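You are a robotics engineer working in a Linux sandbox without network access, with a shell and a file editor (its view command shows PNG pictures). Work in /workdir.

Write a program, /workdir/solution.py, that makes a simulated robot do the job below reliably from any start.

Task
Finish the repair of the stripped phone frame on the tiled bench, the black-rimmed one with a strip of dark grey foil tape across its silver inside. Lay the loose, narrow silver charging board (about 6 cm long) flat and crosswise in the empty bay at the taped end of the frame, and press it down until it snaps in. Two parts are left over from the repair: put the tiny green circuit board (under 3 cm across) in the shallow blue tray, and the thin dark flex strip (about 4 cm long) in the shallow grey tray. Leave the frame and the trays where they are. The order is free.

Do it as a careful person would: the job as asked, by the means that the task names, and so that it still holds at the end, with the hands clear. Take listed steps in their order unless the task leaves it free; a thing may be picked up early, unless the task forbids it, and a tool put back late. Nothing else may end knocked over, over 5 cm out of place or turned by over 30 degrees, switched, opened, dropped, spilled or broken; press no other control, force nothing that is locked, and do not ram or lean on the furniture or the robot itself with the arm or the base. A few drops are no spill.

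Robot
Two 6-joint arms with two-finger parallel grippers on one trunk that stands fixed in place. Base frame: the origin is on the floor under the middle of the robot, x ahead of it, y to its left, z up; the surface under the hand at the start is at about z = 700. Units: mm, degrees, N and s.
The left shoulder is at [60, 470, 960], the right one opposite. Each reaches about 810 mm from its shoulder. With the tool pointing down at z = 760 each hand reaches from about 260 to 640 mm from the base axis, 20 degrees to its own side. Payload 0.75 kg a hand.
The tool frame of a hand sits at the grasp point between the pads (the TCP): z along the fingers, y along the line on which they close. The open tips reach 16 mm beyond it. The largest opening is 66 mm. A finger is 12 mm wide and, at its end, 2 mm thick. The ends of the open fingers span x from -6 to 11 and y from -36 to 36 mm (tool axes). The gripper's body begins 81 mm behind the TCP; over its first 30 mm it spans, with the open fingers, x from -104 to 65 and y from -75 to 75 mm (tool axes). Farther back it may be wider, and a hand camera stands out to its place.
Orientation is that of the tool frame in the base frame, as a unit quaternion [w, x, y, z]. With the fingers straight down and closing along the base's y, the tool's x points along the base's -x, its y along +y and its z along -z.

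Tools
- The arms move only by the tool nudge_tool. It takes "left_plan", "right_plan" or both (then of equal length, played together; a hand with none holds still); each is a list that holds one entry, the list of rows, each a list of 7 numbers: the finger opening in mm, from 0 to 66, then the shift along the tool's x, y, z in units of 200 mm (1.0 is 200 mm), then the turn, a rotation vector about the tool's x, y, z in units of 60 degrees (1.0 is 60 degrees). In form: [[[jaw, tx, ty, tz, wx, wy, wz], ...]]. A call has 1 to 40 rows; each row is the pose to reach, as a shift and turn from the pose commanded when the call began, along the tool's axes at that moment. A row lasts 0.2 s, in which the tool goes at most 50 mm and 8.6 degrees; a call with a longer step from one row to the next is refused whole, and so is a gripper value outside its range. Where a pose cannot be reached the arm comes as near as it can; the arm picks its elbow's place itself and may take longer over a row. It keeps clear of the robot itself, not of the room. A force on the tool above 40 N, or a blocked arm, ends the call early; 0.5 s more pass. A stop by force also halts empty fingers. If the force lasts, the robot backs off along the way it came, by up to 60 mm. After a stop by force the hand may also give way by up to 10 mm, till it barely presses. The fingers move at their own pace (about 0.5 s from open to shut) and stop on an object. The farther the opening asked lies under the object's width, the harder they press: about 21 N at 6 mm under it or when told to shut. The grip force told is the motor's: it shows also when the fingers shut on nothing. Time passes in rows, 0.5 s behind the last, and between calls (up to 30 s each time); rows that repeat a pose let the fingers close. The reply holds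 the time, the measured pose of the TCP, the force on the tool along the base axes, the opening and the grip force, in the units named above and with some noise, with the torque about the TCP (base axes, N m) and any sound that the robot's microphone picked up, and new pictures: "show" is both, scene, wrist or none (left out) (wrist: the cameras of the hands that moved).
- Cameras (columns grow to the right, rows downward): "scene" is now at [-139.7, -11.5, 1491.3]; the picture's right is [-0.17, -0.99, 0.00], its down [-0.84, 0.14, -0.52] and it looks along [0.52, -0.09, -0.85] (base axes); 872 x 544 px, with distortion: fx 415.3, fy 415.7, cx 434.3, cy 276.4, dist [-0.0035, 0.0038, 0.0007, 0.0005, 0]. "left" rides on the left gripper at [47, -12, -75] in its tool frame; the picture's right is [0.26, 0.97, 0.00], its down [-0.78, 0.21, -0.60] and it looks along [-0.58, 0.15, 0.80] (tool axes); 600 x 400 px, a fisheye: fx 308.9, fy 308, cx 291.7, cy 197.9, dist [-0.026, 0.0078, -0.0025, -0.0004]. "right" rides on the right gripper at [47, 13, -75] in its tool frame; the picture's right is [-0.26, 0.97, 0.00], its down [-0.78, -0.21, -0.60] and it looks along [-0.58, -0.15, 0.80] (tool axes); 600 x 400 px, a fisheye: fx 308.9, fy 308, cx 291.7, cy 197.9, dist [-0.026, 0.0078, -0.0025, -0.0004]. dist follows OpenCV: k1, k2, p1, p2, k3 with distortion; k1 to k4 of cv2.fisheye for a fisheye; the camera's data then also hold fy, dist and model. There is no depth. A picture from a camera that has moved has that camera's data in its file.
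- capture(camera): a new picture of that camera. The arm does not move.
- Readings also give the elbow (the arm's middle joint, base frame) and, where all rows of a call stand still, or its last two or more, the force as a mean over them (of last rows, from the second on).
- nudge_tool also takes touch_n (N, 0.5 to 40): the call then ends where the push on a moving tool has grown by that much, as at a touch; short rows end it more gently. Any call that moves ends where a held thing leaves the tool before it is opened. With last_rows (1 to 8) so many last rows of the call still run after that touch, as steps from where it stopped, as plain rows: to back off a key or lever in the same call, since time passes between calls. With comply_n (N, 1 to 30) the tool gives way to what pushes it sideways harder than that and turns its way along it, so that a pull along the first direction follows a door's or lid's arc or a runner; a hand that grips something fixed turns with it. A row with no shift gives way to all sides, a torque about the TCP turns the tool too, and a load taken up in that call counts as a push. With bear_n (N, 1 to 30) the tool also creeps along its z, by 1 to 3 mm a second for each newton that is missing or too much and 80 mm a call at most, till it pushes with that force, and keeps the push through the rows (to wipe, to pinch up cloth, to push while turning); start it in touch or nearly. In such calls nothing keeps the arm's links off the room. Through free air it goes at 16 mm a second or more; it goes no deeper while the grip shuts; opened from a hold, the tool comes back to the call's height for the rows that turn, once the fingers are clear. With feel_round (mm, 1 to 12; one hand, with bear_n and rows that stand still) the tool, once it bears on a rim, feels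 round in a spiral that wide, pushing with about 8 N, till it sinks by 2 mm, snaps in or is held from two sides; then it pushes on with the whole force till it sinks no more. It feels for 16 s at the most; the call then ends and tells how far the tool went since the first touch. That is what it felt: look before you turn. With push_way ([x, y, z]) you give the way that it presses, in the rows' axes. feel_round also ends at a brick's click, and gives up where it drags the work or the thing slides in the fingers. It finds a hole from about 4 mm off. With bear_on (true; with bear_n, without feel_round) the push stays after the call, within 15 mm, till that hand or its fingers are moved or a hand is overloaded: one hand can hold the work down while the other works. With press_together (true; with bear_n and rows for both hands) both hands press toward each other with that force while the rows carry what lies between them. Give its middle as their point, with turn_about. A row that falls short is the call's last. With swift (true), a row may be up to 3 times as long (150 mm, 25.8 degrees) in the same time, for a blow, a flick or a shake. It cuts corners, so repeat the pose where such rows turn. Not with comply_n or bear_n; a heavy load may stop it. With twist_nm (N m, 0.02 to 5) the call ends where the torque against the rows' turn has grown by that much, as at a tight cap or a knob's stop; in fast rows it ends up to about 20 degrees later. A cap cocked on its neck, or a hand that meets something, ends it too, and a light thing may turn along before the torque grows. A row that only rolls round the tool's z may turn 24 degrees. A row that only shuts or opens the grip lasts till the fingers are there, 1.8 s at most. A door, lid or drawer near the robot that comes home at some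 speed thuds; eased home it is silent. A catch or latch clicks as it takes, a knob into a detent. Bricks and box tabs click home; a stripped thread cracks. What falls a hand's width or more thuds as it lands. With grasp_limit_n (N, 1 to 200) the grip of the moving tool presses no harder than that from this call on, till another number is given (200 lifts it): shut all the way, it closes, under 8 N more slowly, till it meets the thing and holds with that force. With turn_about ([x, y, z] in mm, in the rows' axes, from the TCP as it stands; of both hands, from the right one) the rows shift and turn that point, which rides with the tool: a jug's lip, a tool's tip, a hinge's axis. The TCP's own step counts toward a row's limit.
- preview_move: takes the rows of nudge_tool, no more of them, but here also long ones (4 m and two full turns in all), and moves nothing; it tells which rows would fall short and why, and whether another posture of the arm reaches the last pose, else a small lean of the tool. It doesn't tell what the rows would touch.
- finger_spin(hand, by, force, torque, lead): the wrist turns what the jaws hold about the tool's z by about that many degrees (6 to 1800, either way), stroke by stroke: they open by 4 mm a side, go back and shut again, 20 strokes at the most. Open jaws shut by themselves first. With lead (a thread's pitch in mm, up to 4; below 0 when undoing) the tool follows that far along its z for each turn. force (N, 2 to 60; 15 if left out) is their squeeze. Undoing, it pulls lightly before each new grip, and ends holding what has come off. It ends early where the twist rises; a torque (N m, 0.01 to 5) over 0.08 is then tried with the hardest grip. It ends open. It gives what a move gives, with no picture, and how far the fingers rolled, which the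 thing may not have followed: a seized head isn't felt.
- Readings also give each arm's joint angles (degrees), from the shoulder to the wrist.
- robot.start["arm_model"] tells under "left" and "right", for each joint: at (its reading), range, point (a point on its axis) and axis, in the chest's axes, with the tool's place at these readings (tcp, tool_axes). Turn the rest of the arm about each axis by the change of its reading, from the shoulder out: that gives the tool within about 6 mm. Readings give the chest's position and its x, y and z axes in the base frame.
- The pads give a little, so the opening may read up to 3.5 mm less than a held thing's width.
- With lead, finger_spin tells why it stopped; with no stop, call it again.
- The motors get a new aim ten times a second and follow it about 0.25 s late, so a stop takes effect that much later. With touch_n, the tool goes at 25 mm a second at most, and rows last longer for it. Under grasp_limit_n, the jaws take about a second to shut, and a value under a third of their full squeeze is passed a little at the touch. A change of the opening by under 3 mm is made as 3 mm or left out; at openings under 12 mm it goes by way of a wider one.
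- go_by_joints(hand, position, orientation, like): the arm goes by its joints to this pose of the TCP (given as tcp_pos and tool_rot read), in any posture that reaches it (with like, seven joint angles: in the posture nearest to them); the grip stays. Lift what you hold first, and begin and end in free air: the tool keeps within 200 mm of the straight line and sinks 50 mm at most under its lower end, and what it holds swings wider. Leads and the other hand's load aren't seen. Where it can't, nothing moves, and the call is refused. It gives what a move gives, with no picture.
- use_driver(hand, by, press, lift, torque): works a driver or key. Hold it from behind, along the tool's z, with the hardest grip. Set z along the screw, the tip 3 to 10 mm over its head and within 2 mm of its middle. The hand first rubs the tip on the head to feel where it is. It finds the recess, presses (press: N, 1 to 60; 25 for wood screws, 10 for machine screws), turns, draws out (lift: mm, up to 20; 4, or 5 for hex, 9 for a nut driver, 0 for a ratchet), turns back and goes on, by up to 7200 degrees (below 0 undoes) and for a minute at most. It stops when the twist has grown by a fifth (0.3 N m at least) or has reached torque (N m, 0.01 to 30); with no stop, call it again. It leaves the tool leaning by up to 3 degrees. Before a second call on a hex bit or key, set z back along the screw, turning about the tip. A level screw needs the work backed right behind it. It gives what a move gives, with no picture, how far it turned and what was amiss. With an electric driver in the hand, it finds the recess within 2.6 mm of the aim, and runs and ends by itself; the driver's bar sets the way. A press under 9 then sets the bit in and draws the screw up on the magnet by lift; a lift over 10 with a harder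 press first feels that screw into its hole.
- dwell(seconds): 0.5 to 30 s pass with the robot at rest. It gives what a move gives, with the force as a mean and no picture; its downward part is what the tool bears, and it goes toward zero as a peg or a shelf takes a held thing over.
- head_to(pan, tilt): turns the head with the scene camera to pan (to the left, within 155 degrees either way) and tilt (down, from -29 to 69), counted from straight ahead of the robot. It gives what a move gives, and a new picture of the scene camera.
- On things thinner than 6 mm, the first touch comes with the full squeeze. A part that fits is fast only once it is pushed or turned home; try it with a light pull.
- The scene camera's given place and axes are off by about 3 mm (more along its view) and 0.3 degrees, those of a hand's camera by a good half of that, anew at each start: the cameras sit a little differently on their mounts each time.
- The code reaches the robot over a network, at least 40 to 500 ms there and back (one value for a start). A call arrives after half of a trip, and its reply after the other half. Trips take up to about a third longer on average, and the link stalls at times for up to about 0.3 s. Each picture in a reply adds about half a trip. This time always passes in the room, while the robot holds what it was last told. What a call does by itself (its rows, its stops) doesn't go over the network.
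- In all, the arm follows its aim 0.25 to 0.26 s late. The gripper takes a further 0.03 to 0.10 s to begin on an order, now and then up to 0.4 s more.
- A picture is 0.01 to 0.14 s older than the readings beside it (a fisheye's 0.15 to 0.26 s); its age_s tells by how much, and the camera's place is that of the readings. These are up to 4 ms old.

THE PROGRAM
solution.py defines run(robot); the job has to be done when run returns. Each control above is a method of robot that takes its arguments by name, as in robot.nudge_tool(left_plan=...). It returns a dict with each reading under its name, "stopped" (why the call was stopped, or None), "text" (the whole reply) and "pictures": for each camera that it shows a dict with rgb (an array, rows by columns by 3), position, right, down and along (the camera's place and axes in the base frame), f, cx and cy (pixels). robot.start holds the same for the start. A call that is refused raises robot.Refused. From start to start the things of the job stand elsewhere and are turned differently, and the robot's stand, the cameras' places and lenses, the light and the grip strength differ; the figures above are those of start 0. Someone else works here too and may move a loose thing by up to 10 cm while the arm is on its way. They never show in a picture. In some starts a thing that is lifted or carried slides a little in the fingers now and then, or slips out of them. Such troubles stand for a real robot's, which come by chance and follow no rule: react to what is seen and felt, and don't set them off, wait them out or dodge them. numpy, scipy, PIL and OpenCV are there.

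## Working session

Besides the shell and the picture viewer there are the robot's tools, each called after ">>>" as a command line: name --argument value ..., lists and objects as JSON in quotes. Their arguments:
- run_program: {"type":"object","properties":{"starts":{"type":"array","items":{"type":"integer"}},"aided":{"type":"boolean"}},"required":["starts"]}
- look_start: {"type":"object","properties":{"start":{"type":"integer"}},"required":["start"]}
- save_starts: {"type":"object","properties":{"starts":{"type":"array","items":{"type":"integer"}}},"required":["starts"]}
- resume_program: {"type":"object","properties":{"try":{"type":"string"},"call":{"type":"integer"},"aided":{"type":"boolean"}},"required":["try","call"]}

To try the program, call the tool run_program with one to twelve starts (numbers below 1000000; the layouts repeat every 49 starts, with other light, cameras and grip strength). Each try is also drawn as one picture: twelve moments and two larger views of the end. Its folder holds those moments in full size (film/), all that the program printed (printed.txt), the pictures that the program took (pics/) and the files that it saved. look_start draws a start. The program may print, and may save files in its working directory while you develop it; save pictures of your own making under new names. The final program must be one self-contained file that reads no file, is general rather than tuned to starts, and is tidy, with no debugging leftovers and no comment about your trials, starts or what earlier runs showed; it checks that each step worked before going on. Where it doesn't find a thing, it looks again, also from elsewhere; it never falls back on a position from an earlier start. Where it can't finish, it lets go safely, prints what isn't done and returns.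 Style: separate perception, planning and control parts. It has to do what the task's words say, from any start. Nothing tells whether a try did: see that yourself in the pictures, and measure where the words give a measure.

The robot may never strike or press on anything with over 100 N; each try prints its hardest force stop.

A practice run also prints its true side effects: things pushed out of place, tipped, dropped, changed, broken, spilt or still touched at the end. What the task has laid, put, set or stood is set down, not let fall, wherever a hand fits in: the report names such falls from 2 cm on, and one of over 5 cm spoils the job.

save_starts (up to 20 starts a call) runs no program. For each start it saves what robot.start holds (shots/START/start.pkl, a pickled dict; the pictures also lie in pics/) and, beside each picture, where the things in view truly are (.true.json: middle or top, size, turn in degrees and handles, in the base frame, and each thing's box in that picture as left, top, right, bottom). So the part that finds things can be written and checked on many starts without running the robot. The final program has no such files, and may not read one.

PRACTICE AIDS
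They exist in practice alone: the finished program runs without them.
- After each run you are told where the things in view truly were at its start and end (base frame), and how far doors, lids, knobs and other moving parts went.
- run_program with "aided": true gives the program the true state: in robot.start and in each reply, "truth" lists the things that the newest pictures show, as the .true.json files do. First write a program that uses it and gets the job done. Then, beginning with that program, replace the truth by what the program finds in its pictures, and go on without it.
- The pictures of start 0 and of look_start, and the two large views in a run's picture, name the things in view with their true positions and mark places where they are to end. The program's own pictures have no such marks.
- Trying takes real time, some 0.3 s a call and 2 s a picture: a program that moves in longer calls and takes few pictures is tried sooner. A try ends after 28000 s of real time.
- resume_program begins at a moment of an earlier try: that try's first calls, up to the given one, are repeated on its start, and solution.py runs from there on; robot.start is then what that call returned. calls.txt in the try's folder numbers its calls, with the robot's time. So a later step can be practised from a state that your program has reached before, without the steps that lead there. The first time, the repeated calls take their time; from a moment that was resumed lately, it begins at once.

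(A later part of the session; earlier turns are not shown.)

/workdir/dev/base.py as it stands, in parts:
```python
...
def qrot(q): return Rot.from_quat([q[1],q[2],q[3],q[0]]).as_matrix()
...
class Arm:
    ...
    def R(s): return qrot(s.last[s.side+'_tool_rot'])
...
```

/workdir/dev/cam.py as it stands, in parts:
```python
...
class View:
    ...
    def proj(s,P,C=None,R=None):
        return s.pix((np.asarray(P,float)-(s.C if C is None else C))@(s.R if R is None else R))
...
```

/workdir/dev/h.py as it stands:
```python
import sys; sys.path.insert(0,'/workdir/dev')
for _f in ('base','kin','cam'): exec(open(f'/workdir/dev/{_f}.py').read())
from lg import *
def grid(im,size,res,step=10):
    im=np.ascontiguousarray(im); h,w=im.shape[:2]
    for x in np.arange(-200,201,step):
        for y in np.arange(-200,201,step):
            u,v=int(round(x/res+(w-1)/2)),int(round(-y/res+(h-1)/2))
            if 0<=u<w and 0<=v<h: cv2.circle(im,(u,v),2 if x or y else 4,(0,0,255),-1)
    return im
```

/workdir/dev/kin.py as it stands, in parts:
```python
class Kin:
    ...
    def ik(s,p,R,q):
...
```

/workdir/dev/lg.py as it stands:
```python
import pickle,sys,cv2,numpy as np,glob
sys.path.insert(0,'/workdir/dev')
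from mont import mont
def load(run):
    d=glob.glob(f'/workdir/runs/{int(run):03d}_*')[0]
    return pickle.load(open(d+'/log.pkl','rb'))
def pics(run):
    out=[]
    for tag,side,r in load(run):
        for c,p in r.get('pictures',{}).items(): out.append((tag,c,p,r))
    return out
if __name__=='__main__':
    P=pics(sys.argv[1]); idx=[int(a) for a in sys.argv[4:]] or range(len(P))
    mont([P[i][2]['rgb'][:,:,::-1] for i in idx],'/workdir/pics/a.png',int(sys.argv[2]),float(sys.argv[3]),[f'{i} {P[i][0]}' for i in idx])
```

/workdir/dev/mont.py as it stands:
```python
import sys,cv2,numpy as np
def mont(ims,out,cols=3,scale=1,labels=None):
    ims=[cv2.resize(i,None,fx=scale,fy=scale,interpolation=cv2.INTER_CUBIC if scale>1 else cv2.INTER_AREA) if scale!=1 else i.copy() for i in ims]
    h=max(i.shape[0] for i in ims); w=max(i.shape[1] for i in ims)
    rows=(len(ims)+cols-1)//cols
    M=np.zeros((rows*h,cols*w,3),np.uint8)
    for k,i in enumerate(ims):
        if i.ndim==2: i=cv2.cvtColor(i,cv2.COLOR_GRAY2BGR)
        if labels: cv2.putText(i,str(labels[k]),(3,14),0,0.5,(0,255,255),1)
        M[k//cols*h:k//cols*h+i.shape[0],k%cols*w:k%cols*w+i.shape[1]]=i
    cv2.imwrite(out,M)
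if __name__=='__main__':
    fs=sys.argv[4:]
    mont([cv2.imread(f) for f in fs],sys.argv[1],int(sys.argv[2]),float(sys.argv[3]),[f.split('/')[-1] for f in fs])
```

>>> run_program --starts '[15,7]' --aided true

```text
start 15: the program ran to its end; ended at 228 s after 134 calls; force stops 0; side effects: none; picture: runs/005_start15/film.png
truly, at the start (base frame, mm): stripped phone frame middle [381.0, -30.0, 703.0], turned 8.0 degrees; small circuit board middle [320.0, 182.0, 701.0], turned 50.0 degrees; board tray top [474.0, 194.0, 702.0], turned -85.0 degrees; black flex strip middle [375.0, -238.0, 701.0], turned -36.0 degrees; scrap tray top [436.0, -359.0, 702.0], turned 166.0 degrees; grey scrap tray middle [436.0, -359.0, 712.0], turned 166.0 degrees; blue board tray middle [474.0, 194.0, 712.0], turned -85.0 degrees; charging board middle [370.0, 30.0, 702.0], turned -90.0 degrees; foil tape tail middle [341.0, -15.0, 702.0], turned to 0.2 degrees (shut 0.0, open 100.0); foil tape tail middle [343.0, -31.0, 702.0], turned to -0.2 degrees (shut 0.0, open 100.0); gold phone back cover middle [809.0, -318.0, 961.0], turned -147.0 degrees; foil tape strip middle [346.0, -51.0, 702.0], turned 8.0 degrees; dark phone frame middle [821.0, -342.0, 955.0], turned -152.0 degrees; empty red can middle [566.0, 354.0, 768.0], turned -132.0 degrees; narrow charger lead tip middle [593.0, -543.0, 703.0], turned 179.0 degrees; wide charger lead tip middle [659.0, -518.0, 703.0], turned 135.0 degrees
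truly, at the end (base frame, mm): stripped phone frame middle [381.0, -30.0, 703.0], turned 8.0 degrees; small circuit board middle [320.0, 182.0, 701.0], turned 50.0 degrees; board tray top [474.0, 194.0, 702.0], turned -85.0 degrees; black flex strip middle [375.0, -238.0, 701.0], turned -36.0 degrees; scrap tray top [436.0, -359.0, 702.0], turned 166.0 degrees; blue board tray middle [474.0, 194.0, 712.0], turned -85.0 degrees; foil tape strip middle [346.0, -51.0, 702.0], turned 8.0 degrees; charging board middle [370.0, 30.0, 702.0], turned -90.0 degrees; foil tape tail middle [343.0, -31.0, 702.0], turned to -0.2 degrees (shut 0.0, open 100.0); foil tape tail middle [341.0, -15.0, 702.0], turned to 0.2 degrees (shut 0.0, open 100.0); grey scrap tray middle [436.0, -359.0, 712.0], turned 166.0 degrees; empty red can middle [566.0, 354.0, 768.0], turned -132.0 degrees; white backlight panel middle [667.0, 226.0, 713.0], turned -128.0 degrees; small ivory phone shell middle [679.0, 201.0, 709.0], turned -95.0 degrees; white tablet back cover middle [681.0, 272.0, 707.0], turned -89.0 degrees; half-peeled display middle [692.0, 254.0, 712.0], turned -122.0 degrees
truly, parts that move: foil tape tail turns from 0 (shut) to 100 (open) degrees: 0.2 at the start, 0.2 to 0.2 on the way, 0.2 at the end; foil tape tail turns from 0 (shut) to 100 (open) degrees: -0.2 at the start, -0.2 to -0.2 on the way, -0.2 at the end; far board catch slides from 0 (shut) to 1 (open) mm: -0 at the start, -0 to -0 on the way, -0 at the end; near board catch slides from 0 (shut) to 1 (open) mm: -0 at the start, -0 to -0 on the way, -0 at the end
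hover      t=5.1 cmd[ 330. -120.  830.] err[ 2.5 -2.3  4.6] rot[-0.23 -0.69  0.  ] F[-4.0, -7.3, 4.6] gap 66.0 0.1 None
hover      t=84.9 cmd[ 330. -120.  830.] err[ 0.4 -1.5 -7.4] rot[-1.38  0.23 -0.11] F[8.5, 12.6, -2.1] gap 65.9 0.1 None
view       t=87.0 cmd[321. -90. 800.] err[ 0.4 -4.2  1.5] rot[-0.69 -0.34  0.  ] F[-8.6, -13.4, 3.8] gap 65.9 0.0 None
view       t=89.2 cmd[321. -90. 760.] err[ 2.4 -1.4  3.6] rot[-0.34 -0.46  0.11] F[-6.2, -7.3, 4.8] gap 65.9 0.0 None
view       t=91.4 cmd[361. -90. 760.] err[ 0.9 -0.9  3.8] rot[-0.46 -0.46 -0.11] F[-11.5, -13.8, 3.5] gap 65.9 0.1 None
view       t=94.6 cmd[ 301. -130.  780.] err[  2.3  -3.3 -10.3] rot[-1.37  0.3  -0.33] F[10.0, 13.9, -7.0] gap 65.9 0.2 None
view       t=99.4 cmd[301. -90. 790.] err[ 3.2 -2.6  2. ] rot[-0.46 -0.8   0.08] F[-9.4, -14.7, 1.5] gap 65.9 0.0 None
view       t=105.6 cmd[ 381. -130.  790.] err[-0.1 -1.2  3.2] rot[-0.16 -0.49 -0.16] F[-12.6, -12.0, 2.9] gap 65.9 0.0 None
view       t=110.4 cmd[301. -50. 780.] err[ 4.1 -2.7  1.4] rot[-0.23 -0.92  0.  ] F[-7.7, -16.4, 2.8] gap 65.9 0.1 None
home       t=114.0 cmd[ 330. -200.  900.] err[ 1.1  2.1 -6. ] rot[-0.57 -0.34  0.  ] F[11.2, 11.9, -3.4] gap 65.9 0.1 None
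hover      t=117.3 cmd[330. 120. 830.] err[ 3.8 -1.3  8.6] rot[-0.57 -0.34  0.  ] F[1.2, -2.3, 6.1] gap 66.0 0.0 None
hover      t=197.2 cmd[330. 120. 830.] err[-1.9 -0.2 -5.4] rot[0.8  0.57 0.11] F[9.0, -13.6, -4.1] gap 65.6 0.1 None
view       t=200.1 cmd[321.  30. 800.] err[1.7 1.  5.5] rot[-0.34 -0.34 -0.11] F[-9.7, 17.9, 1.6] gap 65.6 0.1 None
view       t=202.2 cmd[321.  30. 760.] err[ 2.2 -0.4  6.7] rot[-0.23 -0.34 -0.11] F[-3.7, 6.6, 5.5] gap 65.6 0.0 None
view       t=204.4 cmd[361.  30. 760.] err[ 0.  -1.6  4.8] rot[-0.23 -0.34  0.  ] F[-12.8, 17.5, 2.7] gap 65.6 0.0 None
view       t=207.6 cmd[301.  70. 780.] err[  0.3   3.9 -12.1] rot[1.41 0.41 0.59] F[9.8, -16.0, -6.7] gap 65.6 0.1 None
view       t=212.4 cmd[301.  30. 790.] err[2.1 0.9 4.5] rot[ 0.01 -0.62 -0.08] F[-8.6, 15.4, 2.4] gap 65.6 0.0 None
view       t=218.6 cmd[381.  70. 790.] err[-0.1 -1.3  5.3] rot[ 0.   -0.49 -0.16] F[-13.1, 15.2, 1.9] gap 65.6 0.0 None
view       t=223.2 cmd[301. -10. 780.] err[3.4 1.5 3.9] rot[-0.34 -0.46 -0.11] F[-9.7, 20.1, 2.6] gap 65.6 0.1 None
home       t=227.6 cmd[330. 200. 900.] err[ 1.8 -2.7 -5.3] rot[ 0.34  0.34 -0.11] F[10.1, -12.0, -4.2] gap 65.6 0.0 None

start 7: the program ran to its end; ended at 225 s after 134 calls; force stops 0; side effects: none; picture: runs/005_start7/film.png
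truly, at the start (base frame, mm): stripped phone frame middle [403.0, -36.0, 703.0], turned -34.0 degrees; small circuit board middle [319.0, 261.0, 701.0], turned -48.0 degrees; board tray top [478.0, 253.0, 702.0], turned 2.0 degrees; black flex strip middle [280.0, -167.0, 701.0], turned 148.0 degrees; scrap tray top [432.0, -257.0, 702.0], turned -80.0 degrees; blue board tray middle [478.0, 253.0, 712.0], turned 2.0 degrees; grey scrap tray middle [432.0, -257.0, 712.0], turned -80.0 degrees; foil tape strip middle [362.0, -28.0, 702.0], turned -34.0 degrees; near board catch middle [333.0, -28.0, 703.0], slid to -0.0 (shut 0.0, open 1.0); foil tape tail middle [374.0, -12.0, 702.0], turned to -0.2 degrees (shut 0.0, open 100.0); empty red can middle [566.0, 404.0, 768.0], turned -132.0 degrees; foil tape tail middle [382.0, 2.0, 702.0], turned to 0.2 degrees (shut 0.0, open 100.0); charging board middle [370.0, 80.0, 702.0], turned -90.0 degrees; white backlight panel middle [667.0, 276.0, 713.0], turned -128.0 degrees; small ivory phone shell middle [679.0, 251.0, 709.0], turned -95.0 degrees; white tablet back cover middle [681.0, 322.0, 707.0], turned -89.0 degrees
truly, at the end (base frame, mm): stripped phone frame middle [403.0, -36.0, 703.0], turned -34.0 degrees; small circuit board middle [319.0, 261.0, 701.0], turned -48.0 degrees; board tray top [478.0, 253.0, 702.0], turned 2.0 degrees; black flex strip middle [280.0, -167.0, 701.0], turned 148.0 degrees; scrap tray top [432.0, -257.0, 702.0], turned -80.0 degrees; charging board middle [370.0, 80.0, 702.0], turned -90.0 degrees; grey scrap tray middle [432.0, -257.0, 712.0], turned -80.0 degrees; blue board tray middle [478.0, 253.0, 712.0], turned 2.0 degrees; foil tape strip middle [362.0, -28.0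, 702.0], turned -34.0 degrees; foil tape tail middle [374.0, -12.0, 702.0], turned to -0.2 degrees (shut 0.0, open 100.0); foil tape tail middle [382.0, 2.0, 702.0], turned to 0.2 degrees (shut 0.0, open 100.0); empty red can middle [566.0, 404.0, 768.0], turned -132.0 degrees; white backlight panel middle [667.0, 276.0, 713.0], turned -128.0 degrees; small ivory phone shell middle [679.0, 251.0, 709.0], turned -95.0 degrees; white tablet back cover middle [681.0, 322.0, 707.0], turned -89.0 degrees; half-peeled display middle [692.0, 304.0, 712.0], turned -122.0 degrees
truly, parts that move: near board catch slides from 0 (shut) to 1 (open) mm: -0 at the start, -0 to -0 on the way, -0 at the end; foil tape tail turns from 0 (shut) to 100 (open) degrees: -0.2 at the start, -0.2 to -0.2 on the way, -0.2 at the end; foil tape tail turns from 0 (shut) to 100 (open) degrees: 0.2 at the start, 0.2 to 0.2 on the way, 0.2 at the end; far board catch slides from 0 (shut) to 1 (open) mm: -0 at the start, -0 to -0 on the way, -0 at the end
hover      t=2.9 cmd[ 330. -120.  830.] err[3.1 2.  8.4] rot[ 0.46 -0.46  0.  ] F[1.5, 2.7, 6.8] gap 66.1 0.1 None
hover      t=82.4 cmd[ 330. -120.  830.] err[-2.1  0.7 -7.4] rot[-1.15  0.46 -0.11] F[9.7, 13.8, -3.8] gap 66.1 0.0 None
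view       t=84.4 cmd[343. -96. 800.] err[-0.4 -2.6  5.6] rot[-0.23 -0.23 -0.11] F[-9.8, -12.2, 4.3] gap 66.1 0.0 None
view       t=86.6 cmd[343. -96. 760.] err[1.7 1.7 8.9] rot[ 0.34 -0.57 -0.11] F[0.3, 0.2, 6.0] gap 66.1 0.0 None
view       t=88.8 cmd[383. -96. 760.] err[-0.5  0.5  4.7] rot[ 0.11 -0.46 -0.11] F[-13.0, -14.6, 3.9] gap 66.1 0.1 None
view       t=92.0 cmd[ 323. -136.  780.] err[-0.7 -2.9 -9.6] rot[-0.99  0.58 -0.23] F[10.9, 12.6, -6.7] gap 66.1 0.1 None
view       t=96.9 cmd[323. -96. 790.] err[ 2.  -0.6  4.7] rot[ 0.19 -0.45  0.33] F[-10.3, -14.3, 3.0] gap 66.1 0.0 None
view       t=103.1 cmd[ 403. -136.  790.] err[-0.7  1.3  4.3] rot[ 0.16 -0.32  0.  ] F[-13.1, -12.3, 2.1] gap 66.1 0.1 None
view       t=107.7 cmd[323. -56. 780.] err[ 2.4 -0.6  4. ] rot[ 0.   -0.34  0.  ] F[-9.5, -15.5, 2.6] gap 66.1 0.1 None
home       t=111.3 cmd[ 330. -200.  900.] err[ 1.8  1.8 -6.6] rot[-0.46  0.23  0.11] F[11.7, 11.6, -4.5] gap 66.1 0.2 None
hover      t=115.5 cmd[330. 120. 830.] err[0.3 3.2 4.2] rot[ 0.   -0.23  0.11] F[-8.0, 11.6, 2.2] gap 66.1 0.0 None
hover      t=194.8 cmd[330. 120. 830.] err[ -0.4   2.2 -10. ] rot[1.26 0.69 0.23] F[9.2, -12.8, -5.0] gap 66.1 0.1 None
view       t=197.6 cmd[343.  24. 800.] err[2.7 1.1 3.3] rot[ 0.   -0.34  0.11] F[-11.7, 19.0, 1.7] gap 66.1 0.1 None
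view       t=199.8 cmd[343.  24. 760.] err[ 3.8 -1.6  6.6] rot[-0.34 -0.46  0.  ] F[1.7, -3.2, 4.9] gap 66.1 0.1 None
view       t=202.0 cmd[383.  24. 760.] err[ 0.1 -0.6  3.6] rot[ 0.11 -0.34  0.11] F[-14.6, 19.3, 3.2] gap 66.1 0.0 None
view       t=205.2 cmd[323.  64. 780.] err[  0.3   5.5 -14.5] rot[1.75 0.64 0.33] F[11.1, -17.0, -8.4] gap 66.1 0.1 None
view       t=210.1 cmd[323.  24. 790.] err[2.8 1.3 2.7] rot[ 0.16 -0.68  0.03] F[-9.0, 16.1, 3.2] gap 66.1 0.1 None
view       t=216.3 cmd[403.  64. 790.] err[0.8 0.  4.2] rot[ 0.08 -0.57  0.32] F[-14.6, 15.1, 2.4] gap 66.1 0.1 None
view       t=220.8 cmd[323. -16. 780.] err[3.2 1.8 3.6] rot[ 0.11 -0.69 -0.11] F[-4.6, 9.8, 4.0] gap 66.1 0.1 None
home       t=225.2 cmd[330. 200. 900.] err[ 1.  -1.8 -7.1] rot[0.92 0.34 0.  ] F[10.8, -11.6, -3.8] gap 66.1 0.1 None
```

```bash
cd /workdir; python3 - <<'E'
s=open('dev/lg.py').read()
s=s.replace("""    d=glob.glob(f'/workdir/runs/{int(run):03d}_*')[0]
""","""    d=rundir(run)
""").replace("def load(run):","""def rundir(run):
    a=str(run).split('_')
    return sorted(glob.glob(f'/workdir/runs/{int(a[0]):03d}_'+(f'start{a[1]}' if len(a)>1 else '*')))[0]
def load(run):""")
open('dev/lg.py','w').write(s)
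E
python3 -c "import matplotlib; print(matplotlib.__version__)"
cat > dev/t.py <<'E'
exec(open('dev/h.py').read())
ims=[]
for s in (15,7):
  st=pickle.load(open(f'shots/{s}/start.pkl','rb'))
  for sd in ('right','left'):
    K=Kin(st,sd); QC=[];QM=[]
    for tag,side,r in load(f'5_{s}'):
        if side!=sd or tag!='_st': continue
        q=np.array(r[side+'_joint angles'])[K.J]
        QC.append(K.ik(*r['cmd'],q)); QM.append(q)
    QC=np.array(QC);QM=np.array(QM);E=QC-QM
    print(s,sd,'fwd',E[3:6].mean(0),'back',E[22:30].mean(0),'fwd',E[44:].mean(0),'half width',(E[44:].mean(0)-E[22:30].mean(0))/2)
    for j in range(6):
        im=np.full((200,200,3),255,np.uint8); c=QC[:,j].mean()
        pts=np.c_[100+(QC[:,j]-c)*28,100-(QM[:,j]-c)*28].astype(np.int32)
        cv2.line(im,(0,200),(200,0),(200,200,200)); cv2.polylines(im,[pts],False,(255,0,0))
        for p in pts: cv2.circle(im,tuple(map(int,p)),1,(0,0,255))
        ims.append(im)
mont(ims,'pics/a.png',6)
P=pics('5_15')
mont([p[2]['rgb'][:,:,::-1] for p in P if p[0].startswith('_gap') and p[1]=='left'],'pics/b.png',3,1)
print([p[3]['left_finger_gap'] for p in P if p[0].startswith('_gap') and p[1]=='left'])
E
python3 dev/t.py
```

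```text
15 right fwd [ 0.    0.65 -0.61  1.18  0.32 -0.47] back [-0.18 -1.52  0.4   0.78 -0.18 -0.71] fwd [ 0.08  0.64 -0.53  1.07  0.2  -0.39] half width [ 0.13  1.08 -0.47  0.14  0.19  0.16]
15 left fwd [ 0.04  0.69 -0.13  0.62 -0.07 -0.09] back [-0.18 -1.46  0.43 -0.01 -0.26 -0.17] fwd [ 0.12  0.83 -0.22  0.39  0.06  0.05] half width [ 0.15  1.14 -0.33  0.2   0.16  0.11]
7 right fwd [ 0.06  0.85 -0.62  0.45  0.33 -0.08] back [-0.25 -1.52  0.44  0.25 -0.24 -0.38] fwd [-0.06  0.74 -0.29  0.62  0.07 -0.33] half width [ 0.09  1.13 -0.36  0.19  0.15  0.03]
7 left fwd [ 0.06  0.7  -0.37  0.72  0.14 -0.3 ] back [-0.15 -1.66  0.4   0.44 -0.25 -0.63] fwd [ 0.05  0.62 -0.4   0.82  0.21 -0.36] half width [ 0.1   1.14 -0.4   0.19  0.23  0.14]
[66.0, 44.0, 28.1, 15.9, 8.0, 0.0]Traceback (most recent call last):
  File "<string>", line 1, in <module>
    import matplotlib; print(matplotlib.__version__)
    ^^^^^^^^^^^^^^^^^
ModuleNotFoundError: No module named 'matplotlib'
```

View /workdir/pics/a.png

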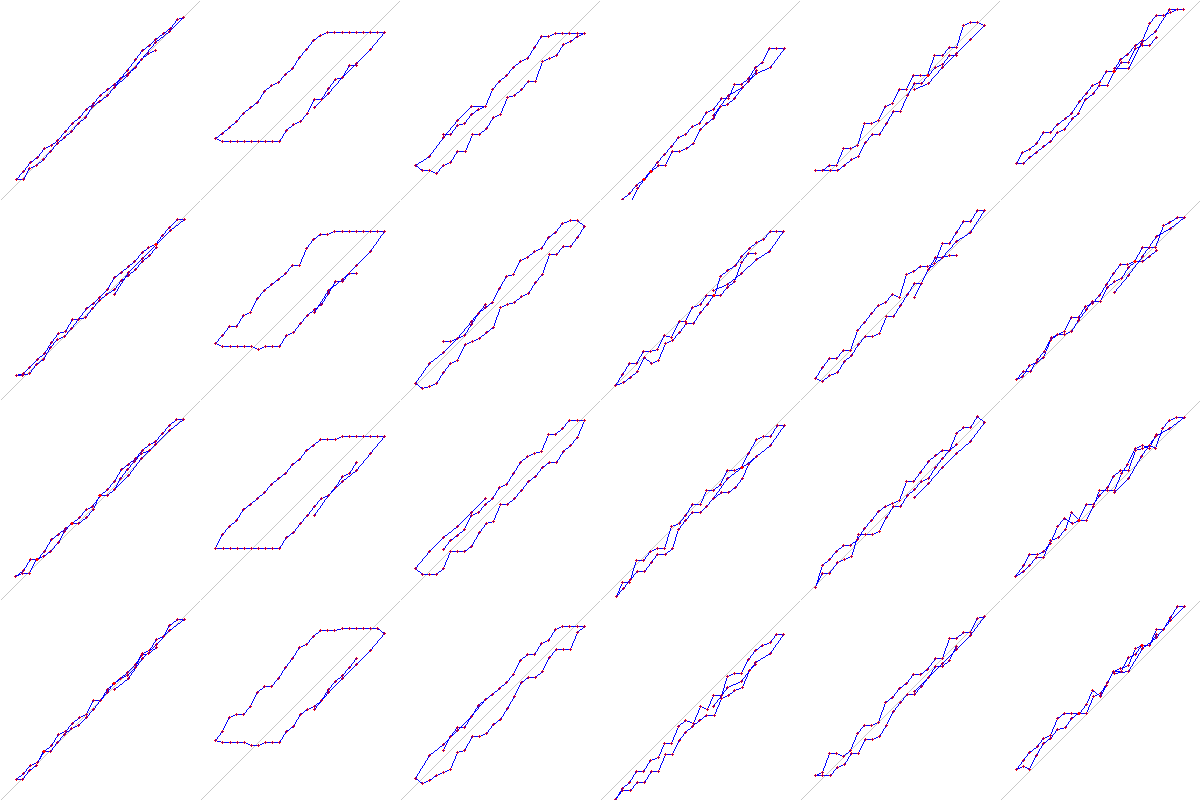

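View /workdir/pics/b.png

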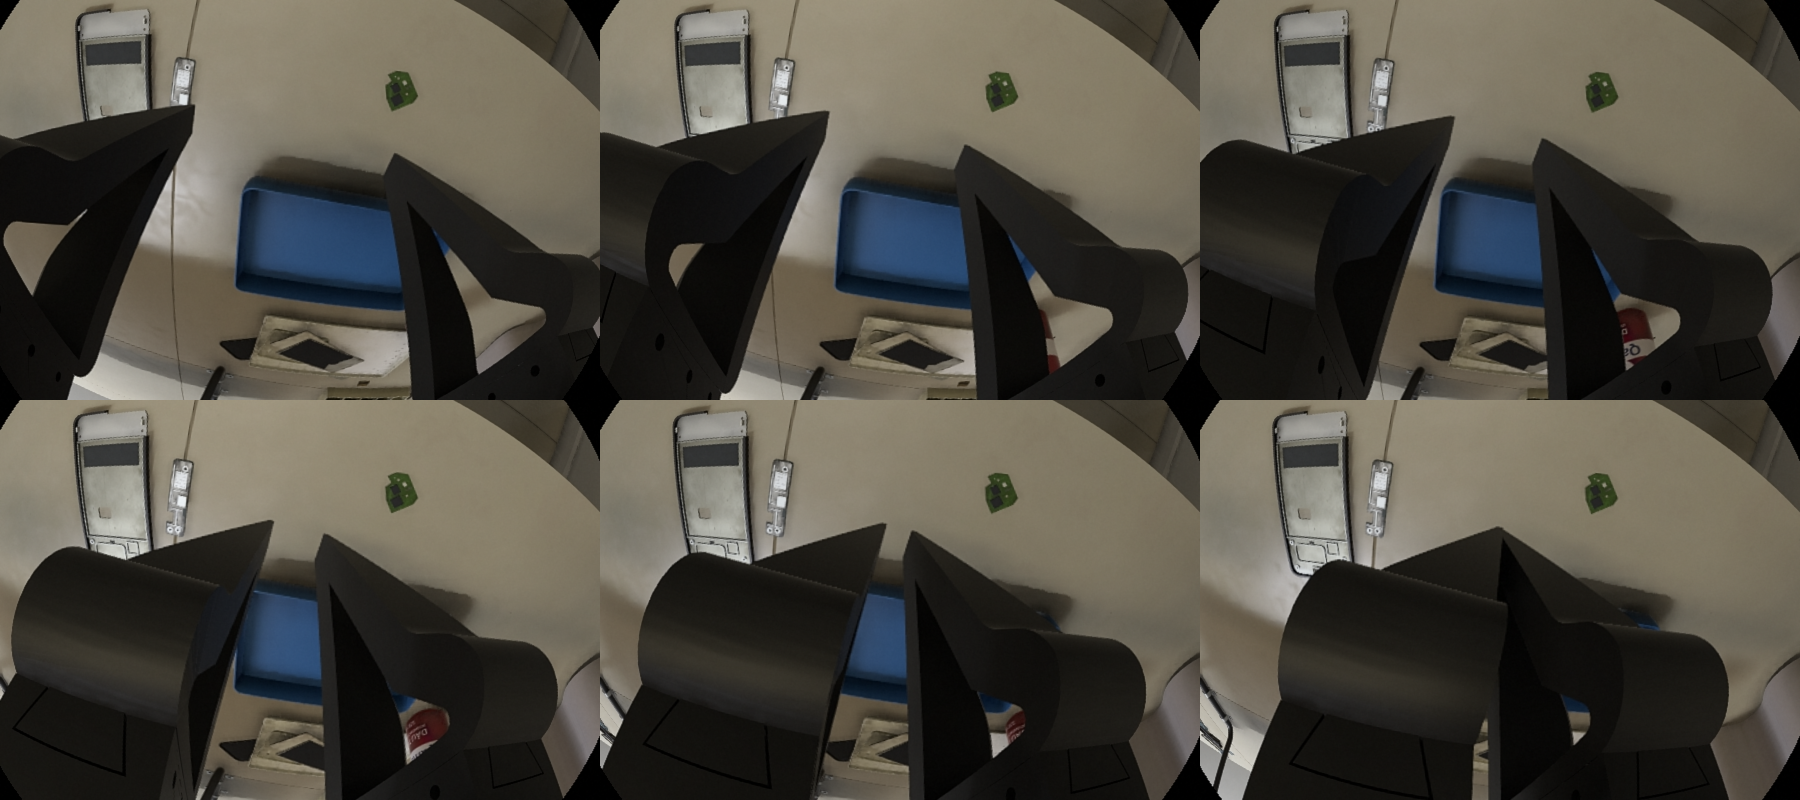

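```bash
cd /workdir; cat > dev/t.py <<'E'
exec(open('dev/h.py').read())
P=pics('5_15')
ims=[]
for side in ('left','right'):
  for tag,c,p,r in P:
    if tag in('_gap66','_gap16') and c==side:
        v=View(p); T=qrot(r[c+'_tool_rot']); tp=np.array(r[c+'_tcp_pos']); g=r[c+'_finger_gap']
        v.C=T.T@(v.C-tp); v.R=T.T@v.R
        print(c,v.C,v.R.T.round(4).tolist())
        for sg in (1,-1):
            u=v.proj([0,sg*g/2,16]).astype(int); S=8
            im=(np.clip(p['rgb'][u[1]-25:u[1]+35,u[0]-27:u[0]+28,::-1]/255,0,1)**0.5*255).astype(np.uint8)
            im=cv2.resize(im,None,fx=S,fy=S,interpolation=cv2.INTER_CUBIC)
            for x in (-6,0,6):
              for dy in (0,2):
                q=(v.proj([x,sg*(g/2+dy),16])-[u[0]-27,u[1]-25]+0.5)*S
                cv2.circle(im,tuple(map(int,q)),3,(0,0,255) if dy==0 else (0,255,0),-1)
            ims.append(im)
mont(ims,'pics/a.png',4,0.9)
E
python3 dev/t.py
```

```text
left [ 47.63 -12.59 -74.39] [[0.2553, 0.9669, 0.0036], [-0.7762, 0.2072, -0.5955], [-0.5765, 0.1492, 0.8034]]
left [ 47.73 -12.44 -74.37] [[0.2547, 0.967, 0.0025], [-0.7762, 0.206, -0.5959], [-0.5768, 0.1499, 0.803]]
right [ 47.1   11.7  -75.32] [[-0.258, 0.9661, 0.001], [-0.7751, -0.2064, -0.5971], [-0.5767, -0.1549, 0.8021]]
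right [ 47.03  11.41 -75.07] [[-0.2566, 0.9665, 0.0031], [-0.7756, -0.2041, -0.5974], [-0.5767, -0.1557, 0.802]]
```

View /workdir/pics/a.png

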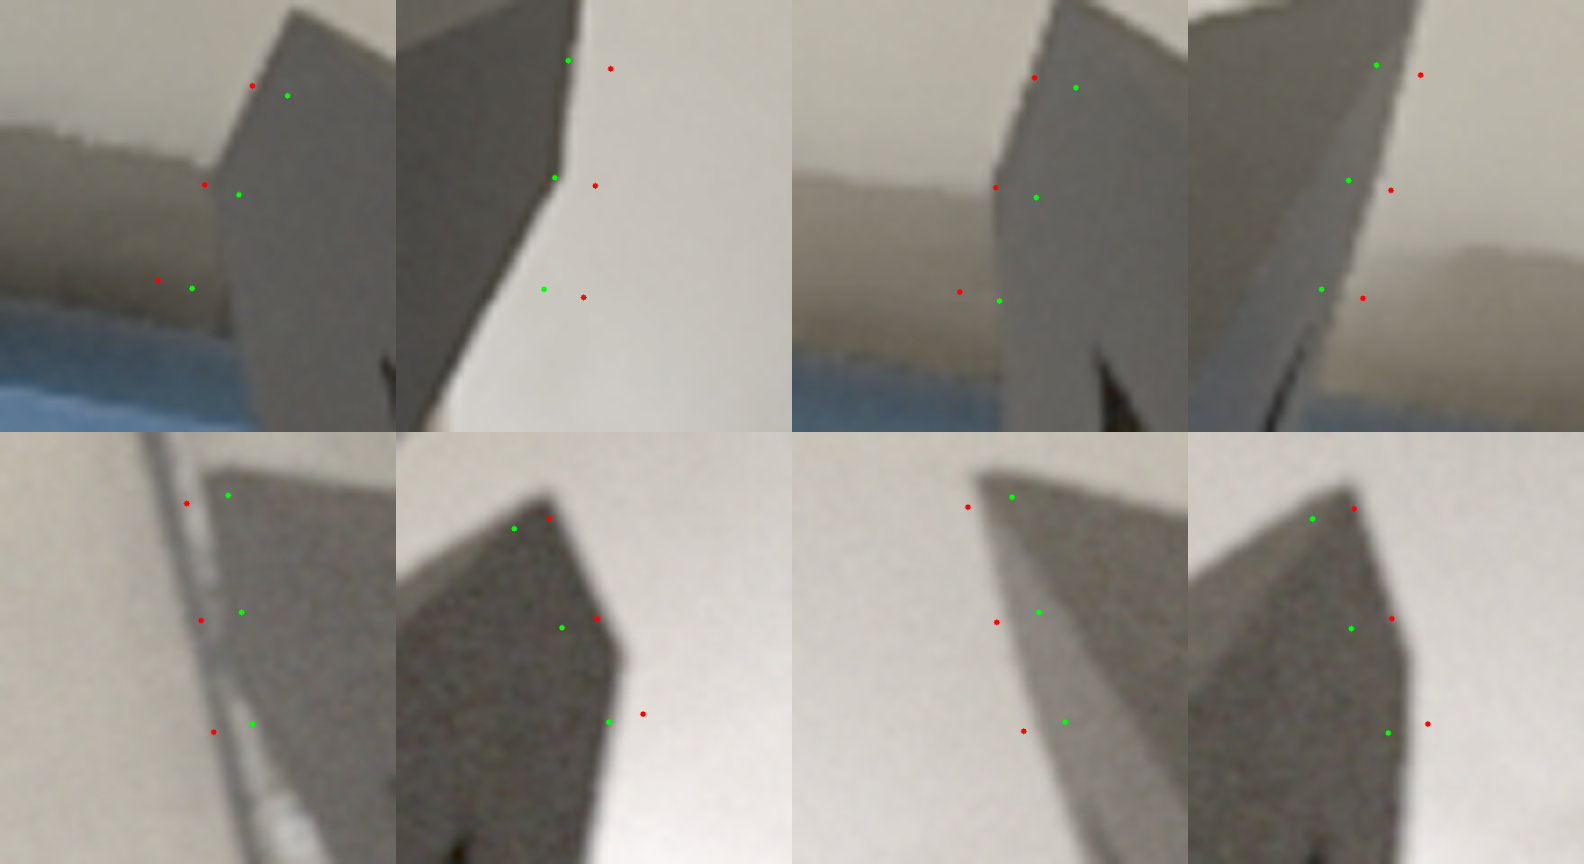

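```bash
cd /workdir; cat > dev/edge.py <<'E'
from scipy.ndimage import map_coordinates
from scipy.optimize import least_squares
def grey(v,sigma=0.7):
    return cv2.GaussianBlur(v.rgb.astype(np.float32).mean(2),(0,0),sigma)
def search(img,uv,n,reach,pol=1):
    """offset along n of the strongest dark->bright step"""
    s=np.arange(-reach-1,reach+1.01,0.5)
    q=uv[:,None]+s[None,:,None]*n[:,None]
    prof=map_coordinates(img,[q[...,1],q[...,0]],order=1,mode='nearest')
    g=(prof[:,2:]-prof[:,:-2])
    g=np.where(np.reshape(pol,(-1,1))==0,np.abs(g),g*np.reshape(pol,(-1,1))); s=s[1:-1]
    k=np.argmax(g[:,1:-1]*np.exp(-0.5*(s[1:-1]/(reach*1.2))**2),1)+1; i=np.arange(len(k))
    a,b,c=g[i,k-1],g[i,k],g[i,k+1]
    den=a-2*b+c
    off=s[k]+0.5*np.clip(0.5*(a-c)/np.where(den<-1e-6,den,-1e9),-1,1)
    h,w=img.shape
    ok=(b>=a)&(b>=c)&(uv[:,0]>3)&(uv[:,0]<w-4)&(uv[:,1]>3)&(uv[:,1]<h-4)
    return off,np.where(ok,b,0)
def line(a,b,n,m=0.12):
    a=np.array(a,float);b=np.array(b,float); t=np.linspace(m,1-m,n)[:,None]
    return a+(b-a)*t, np.tile((b-a)/np.linalg.norm(b-a),(n,1))
def normals(f,P,T):
    uv=f(P); d=f(P+0.1*T)-uv; d/=np.linalg.norm(d,axis=1)[:,None]
    return uv,np.c_[-d[:,1],d[:,0]]
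E
echo "exec(open('/workdir/dev/edge.py').read())" >> dev/h.py
cat > dev/t.py <<'E'
exec(open('dev/h.py').read())
sets={}
def add(key,c,p,r):
    v=View(p); T=qrot(r[c+'_tool_rot']); tp=np.array(r[c+'_tcp_pos'])
    v.C=T.T@(v.C-tp); v.R=T.T@v.R; v.g=r[c+'_finger_gap']; v.side=c; v.img=grey(v)
    sets.setdefault(key,[]).append(v)
for s in (15,7):
    for tag,c,p,r in pics(f'5_{s}'):
        if r[c+'_finger_gap']>10: add((s,c),c,p,r)
for s in range(20):
    r=pickle.load(open(f'shots/{s}/start.pkl','rb'))
    for c in('left','right'): add((s,c),c,r['pictures'][c],r)
keys=list(sets)
for k in keys:
    C=np.mean([v.C for v in sets[k]],0); R=Rot.from_matrix([v.R for v in sets[k]]).mean().as_matrix()
    for v in sets[k]: v.C=C; v.R=R
for c in ('left','right'):
    print(c,np.mean([sets[k][0].C for k in keys if k[1]==c],0),np.std([sets[k][0].C for k in keys if k[1]==c],0))
    Rs=Rot.from_matrix([sets[k][0].R for k in keys if k[1]==c]); print(Rs.mean().as_matrix().T.round(4).tolist(),(Rs*Rs.mean().inv()).as_rotvec(degrees=True).std(0))
print([ (sets[k][0].f,sets[k][0].c) for k in keys[:6]])
def model(m,v):
    xa,xb,y0,t,kb,ka,ky,kyi=m; out=[]
    for sg in (1,-1):
        y=v.g/2+y0
        A=np.array([xa,sg*y,16]);B=np.array([xb,sg*y,16]);A2=np.array([xa,sg*(y+t),16])
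        segs=[(A,B,8)]
        near=abs(sg*y-v.C[1])
        segs.append((B,B+15*np.array([-kb,sg*kyi,-1]),10))
        segs.append((A2+15*np.array([ka,sg*ky,-1]),A2,10))
        for a,b,n in segs:
            if near<8 and n==10 and a is B: continue
            P,T=line(a,b,n); out.append((P,T*sg))
    return np.vstack([o[0] for o in out]),np.vstack([o[1] for o in out])
m=np.array([8.5,-1.5,0,1.3,0.15,0.15,0.45,0]); off=np.zeros((len(keys),3))
for reach in (10,8,5,3,2,2):
    obs=[]
    for i,k in enumerate(keys):
        for v in sets[k]:
            if v.g<60 and v.g>20 and 0: continue
            P,T=model(m,v); uv,n=normals(lambda P:v.proj(P,v.C+off[i]),P,T)
            o,w=search(v.img,uv,n,reach); obs.append((i,v,uv+o[:,None]*n,n,w>6))
    def res(x):
        m=x[:8]; off=x[8:].reshape(-1,3)
        return np.concatenate([(((v.proj(model(m,v)[0],v.C+off[i])-q)*n).sum(1))[w] for i,v,q,n,w in obs]+[off.ravel()*0.05])
    if reach>8:
        for i in range(len(keys)):
            ob=[o for o in obs if o[0]==i]
            off[i]=least_squares(lambda x:np.concatenate([(((v.proj(model(m,v)[0],v.C+x)-q)*n).sum(1))[w] for i,v,q,n,w in ob]),off[i],loss='soft_l1').x
        continue
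    r=least_squares(res,np.r_[m,off.ravel()],loss='cauchy',f_scale=reach/5,max_nfev=8); m=r.x[:8]; off=r.x[8:].reshape(-1,3)
    print(reach,m.round(3).tolist(),np.median(np.abs(r.fun)),off.mean(0),off.std(0))
ims=[]
for i,k in enumerate(keys[:4]):
    for v in sets[k][0:4:3]:
        im=cv2.resize(v.rgb[80:220,160:440,::-1],None,fx=3,fy=3,interpolation=cv2.INTER_CUBIC)
        for q in (v.proj(model(m,v)[0],v.C+off[i])-[160,80]+0.5)*3: cv2.circle(im,tuple(map(int,q)),1,(0,0,255),-1)
        ims.append(im)
mont(ims[:4],'pics/a.png',2)
print(off[:4], np.abs(off).max(0))
E
time python3 dev/t.py
```

```text
left [ 47.18 -12.38 -74.46] [0.45 0.4  0.29]
[[0.2558, 0.9667, -0.0005], [-0.776, 0.205, -0.5965], [-0.5766, 0.1529, 0.8026]] [0.06 0.06 0.06]
right [ 47.33  12.47 -75.13] [0.81 0.61 0.15]
[[-0.2563, 0.9666, 0.0], [-0.7757, -0.2057, -0.5967], [-0.5767, -0.153, 0.8025]] [0.07 0.07 0.05]
[(array([308.9, 308. ]), array([291.7, 197.9])), (array([308.9, 308. ]), array([291.7, 197.9])), (array([308.9, 308. ]), array([291.7, 197.9])), (array([308.9, 308. ]), array([291.7, 197.9])), (array([308.9, 308. ]), array([291.7, 197.9])), (array([308.9, 308. ]), array([291.7, 197.9]))]
8 [8.062, -1.671, 0.037, 2.063, 0.311, 0.2, 0.439, 0.072] 0.1486865520868064 [-0.49  0.28 -0.93] [1.64 1.05 1.56]
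5 [8.63, -1.11, -0.05, 2.313, 0.35, 0.207, 0.405, 0.093] 0.13715695303605902 [ 0.    0.28 -0.68] [1.59 1.04 1.57]
3 [8.673, -1.119, -0.045, 2.178, 0.348, 0.203, 0.418, 0.092] 0.11545048891382306 [ 0.    0.29 -0.67] [1.59 1.04 1.57]
2 [8.698, -1.113, -0.05, 2.13, 0.347, 0.202, 0.42, 0.092] 0.1004793430139609 [ 0.01  0.29 -0.65] [1.58 1.04 1.57]
2 [8.695, -1.108, -0.052, 2.139, 0.348, 0.202, 0.422, 0.092] 0.09933205103306471 [ 0.01  0.29 -0.64] [1.58 1.04 1.57]
[[ 1.22 -0.64  0.1 ]
 [-2.52  0.9   2.42]
 [ 0.12 -1.41 -0.8 ]
 [-0.02  0.02  2.09]] [3.77 2.76 4.19]
real	1m34.186s
user	1m31.268s
sys	0m0.753s
```

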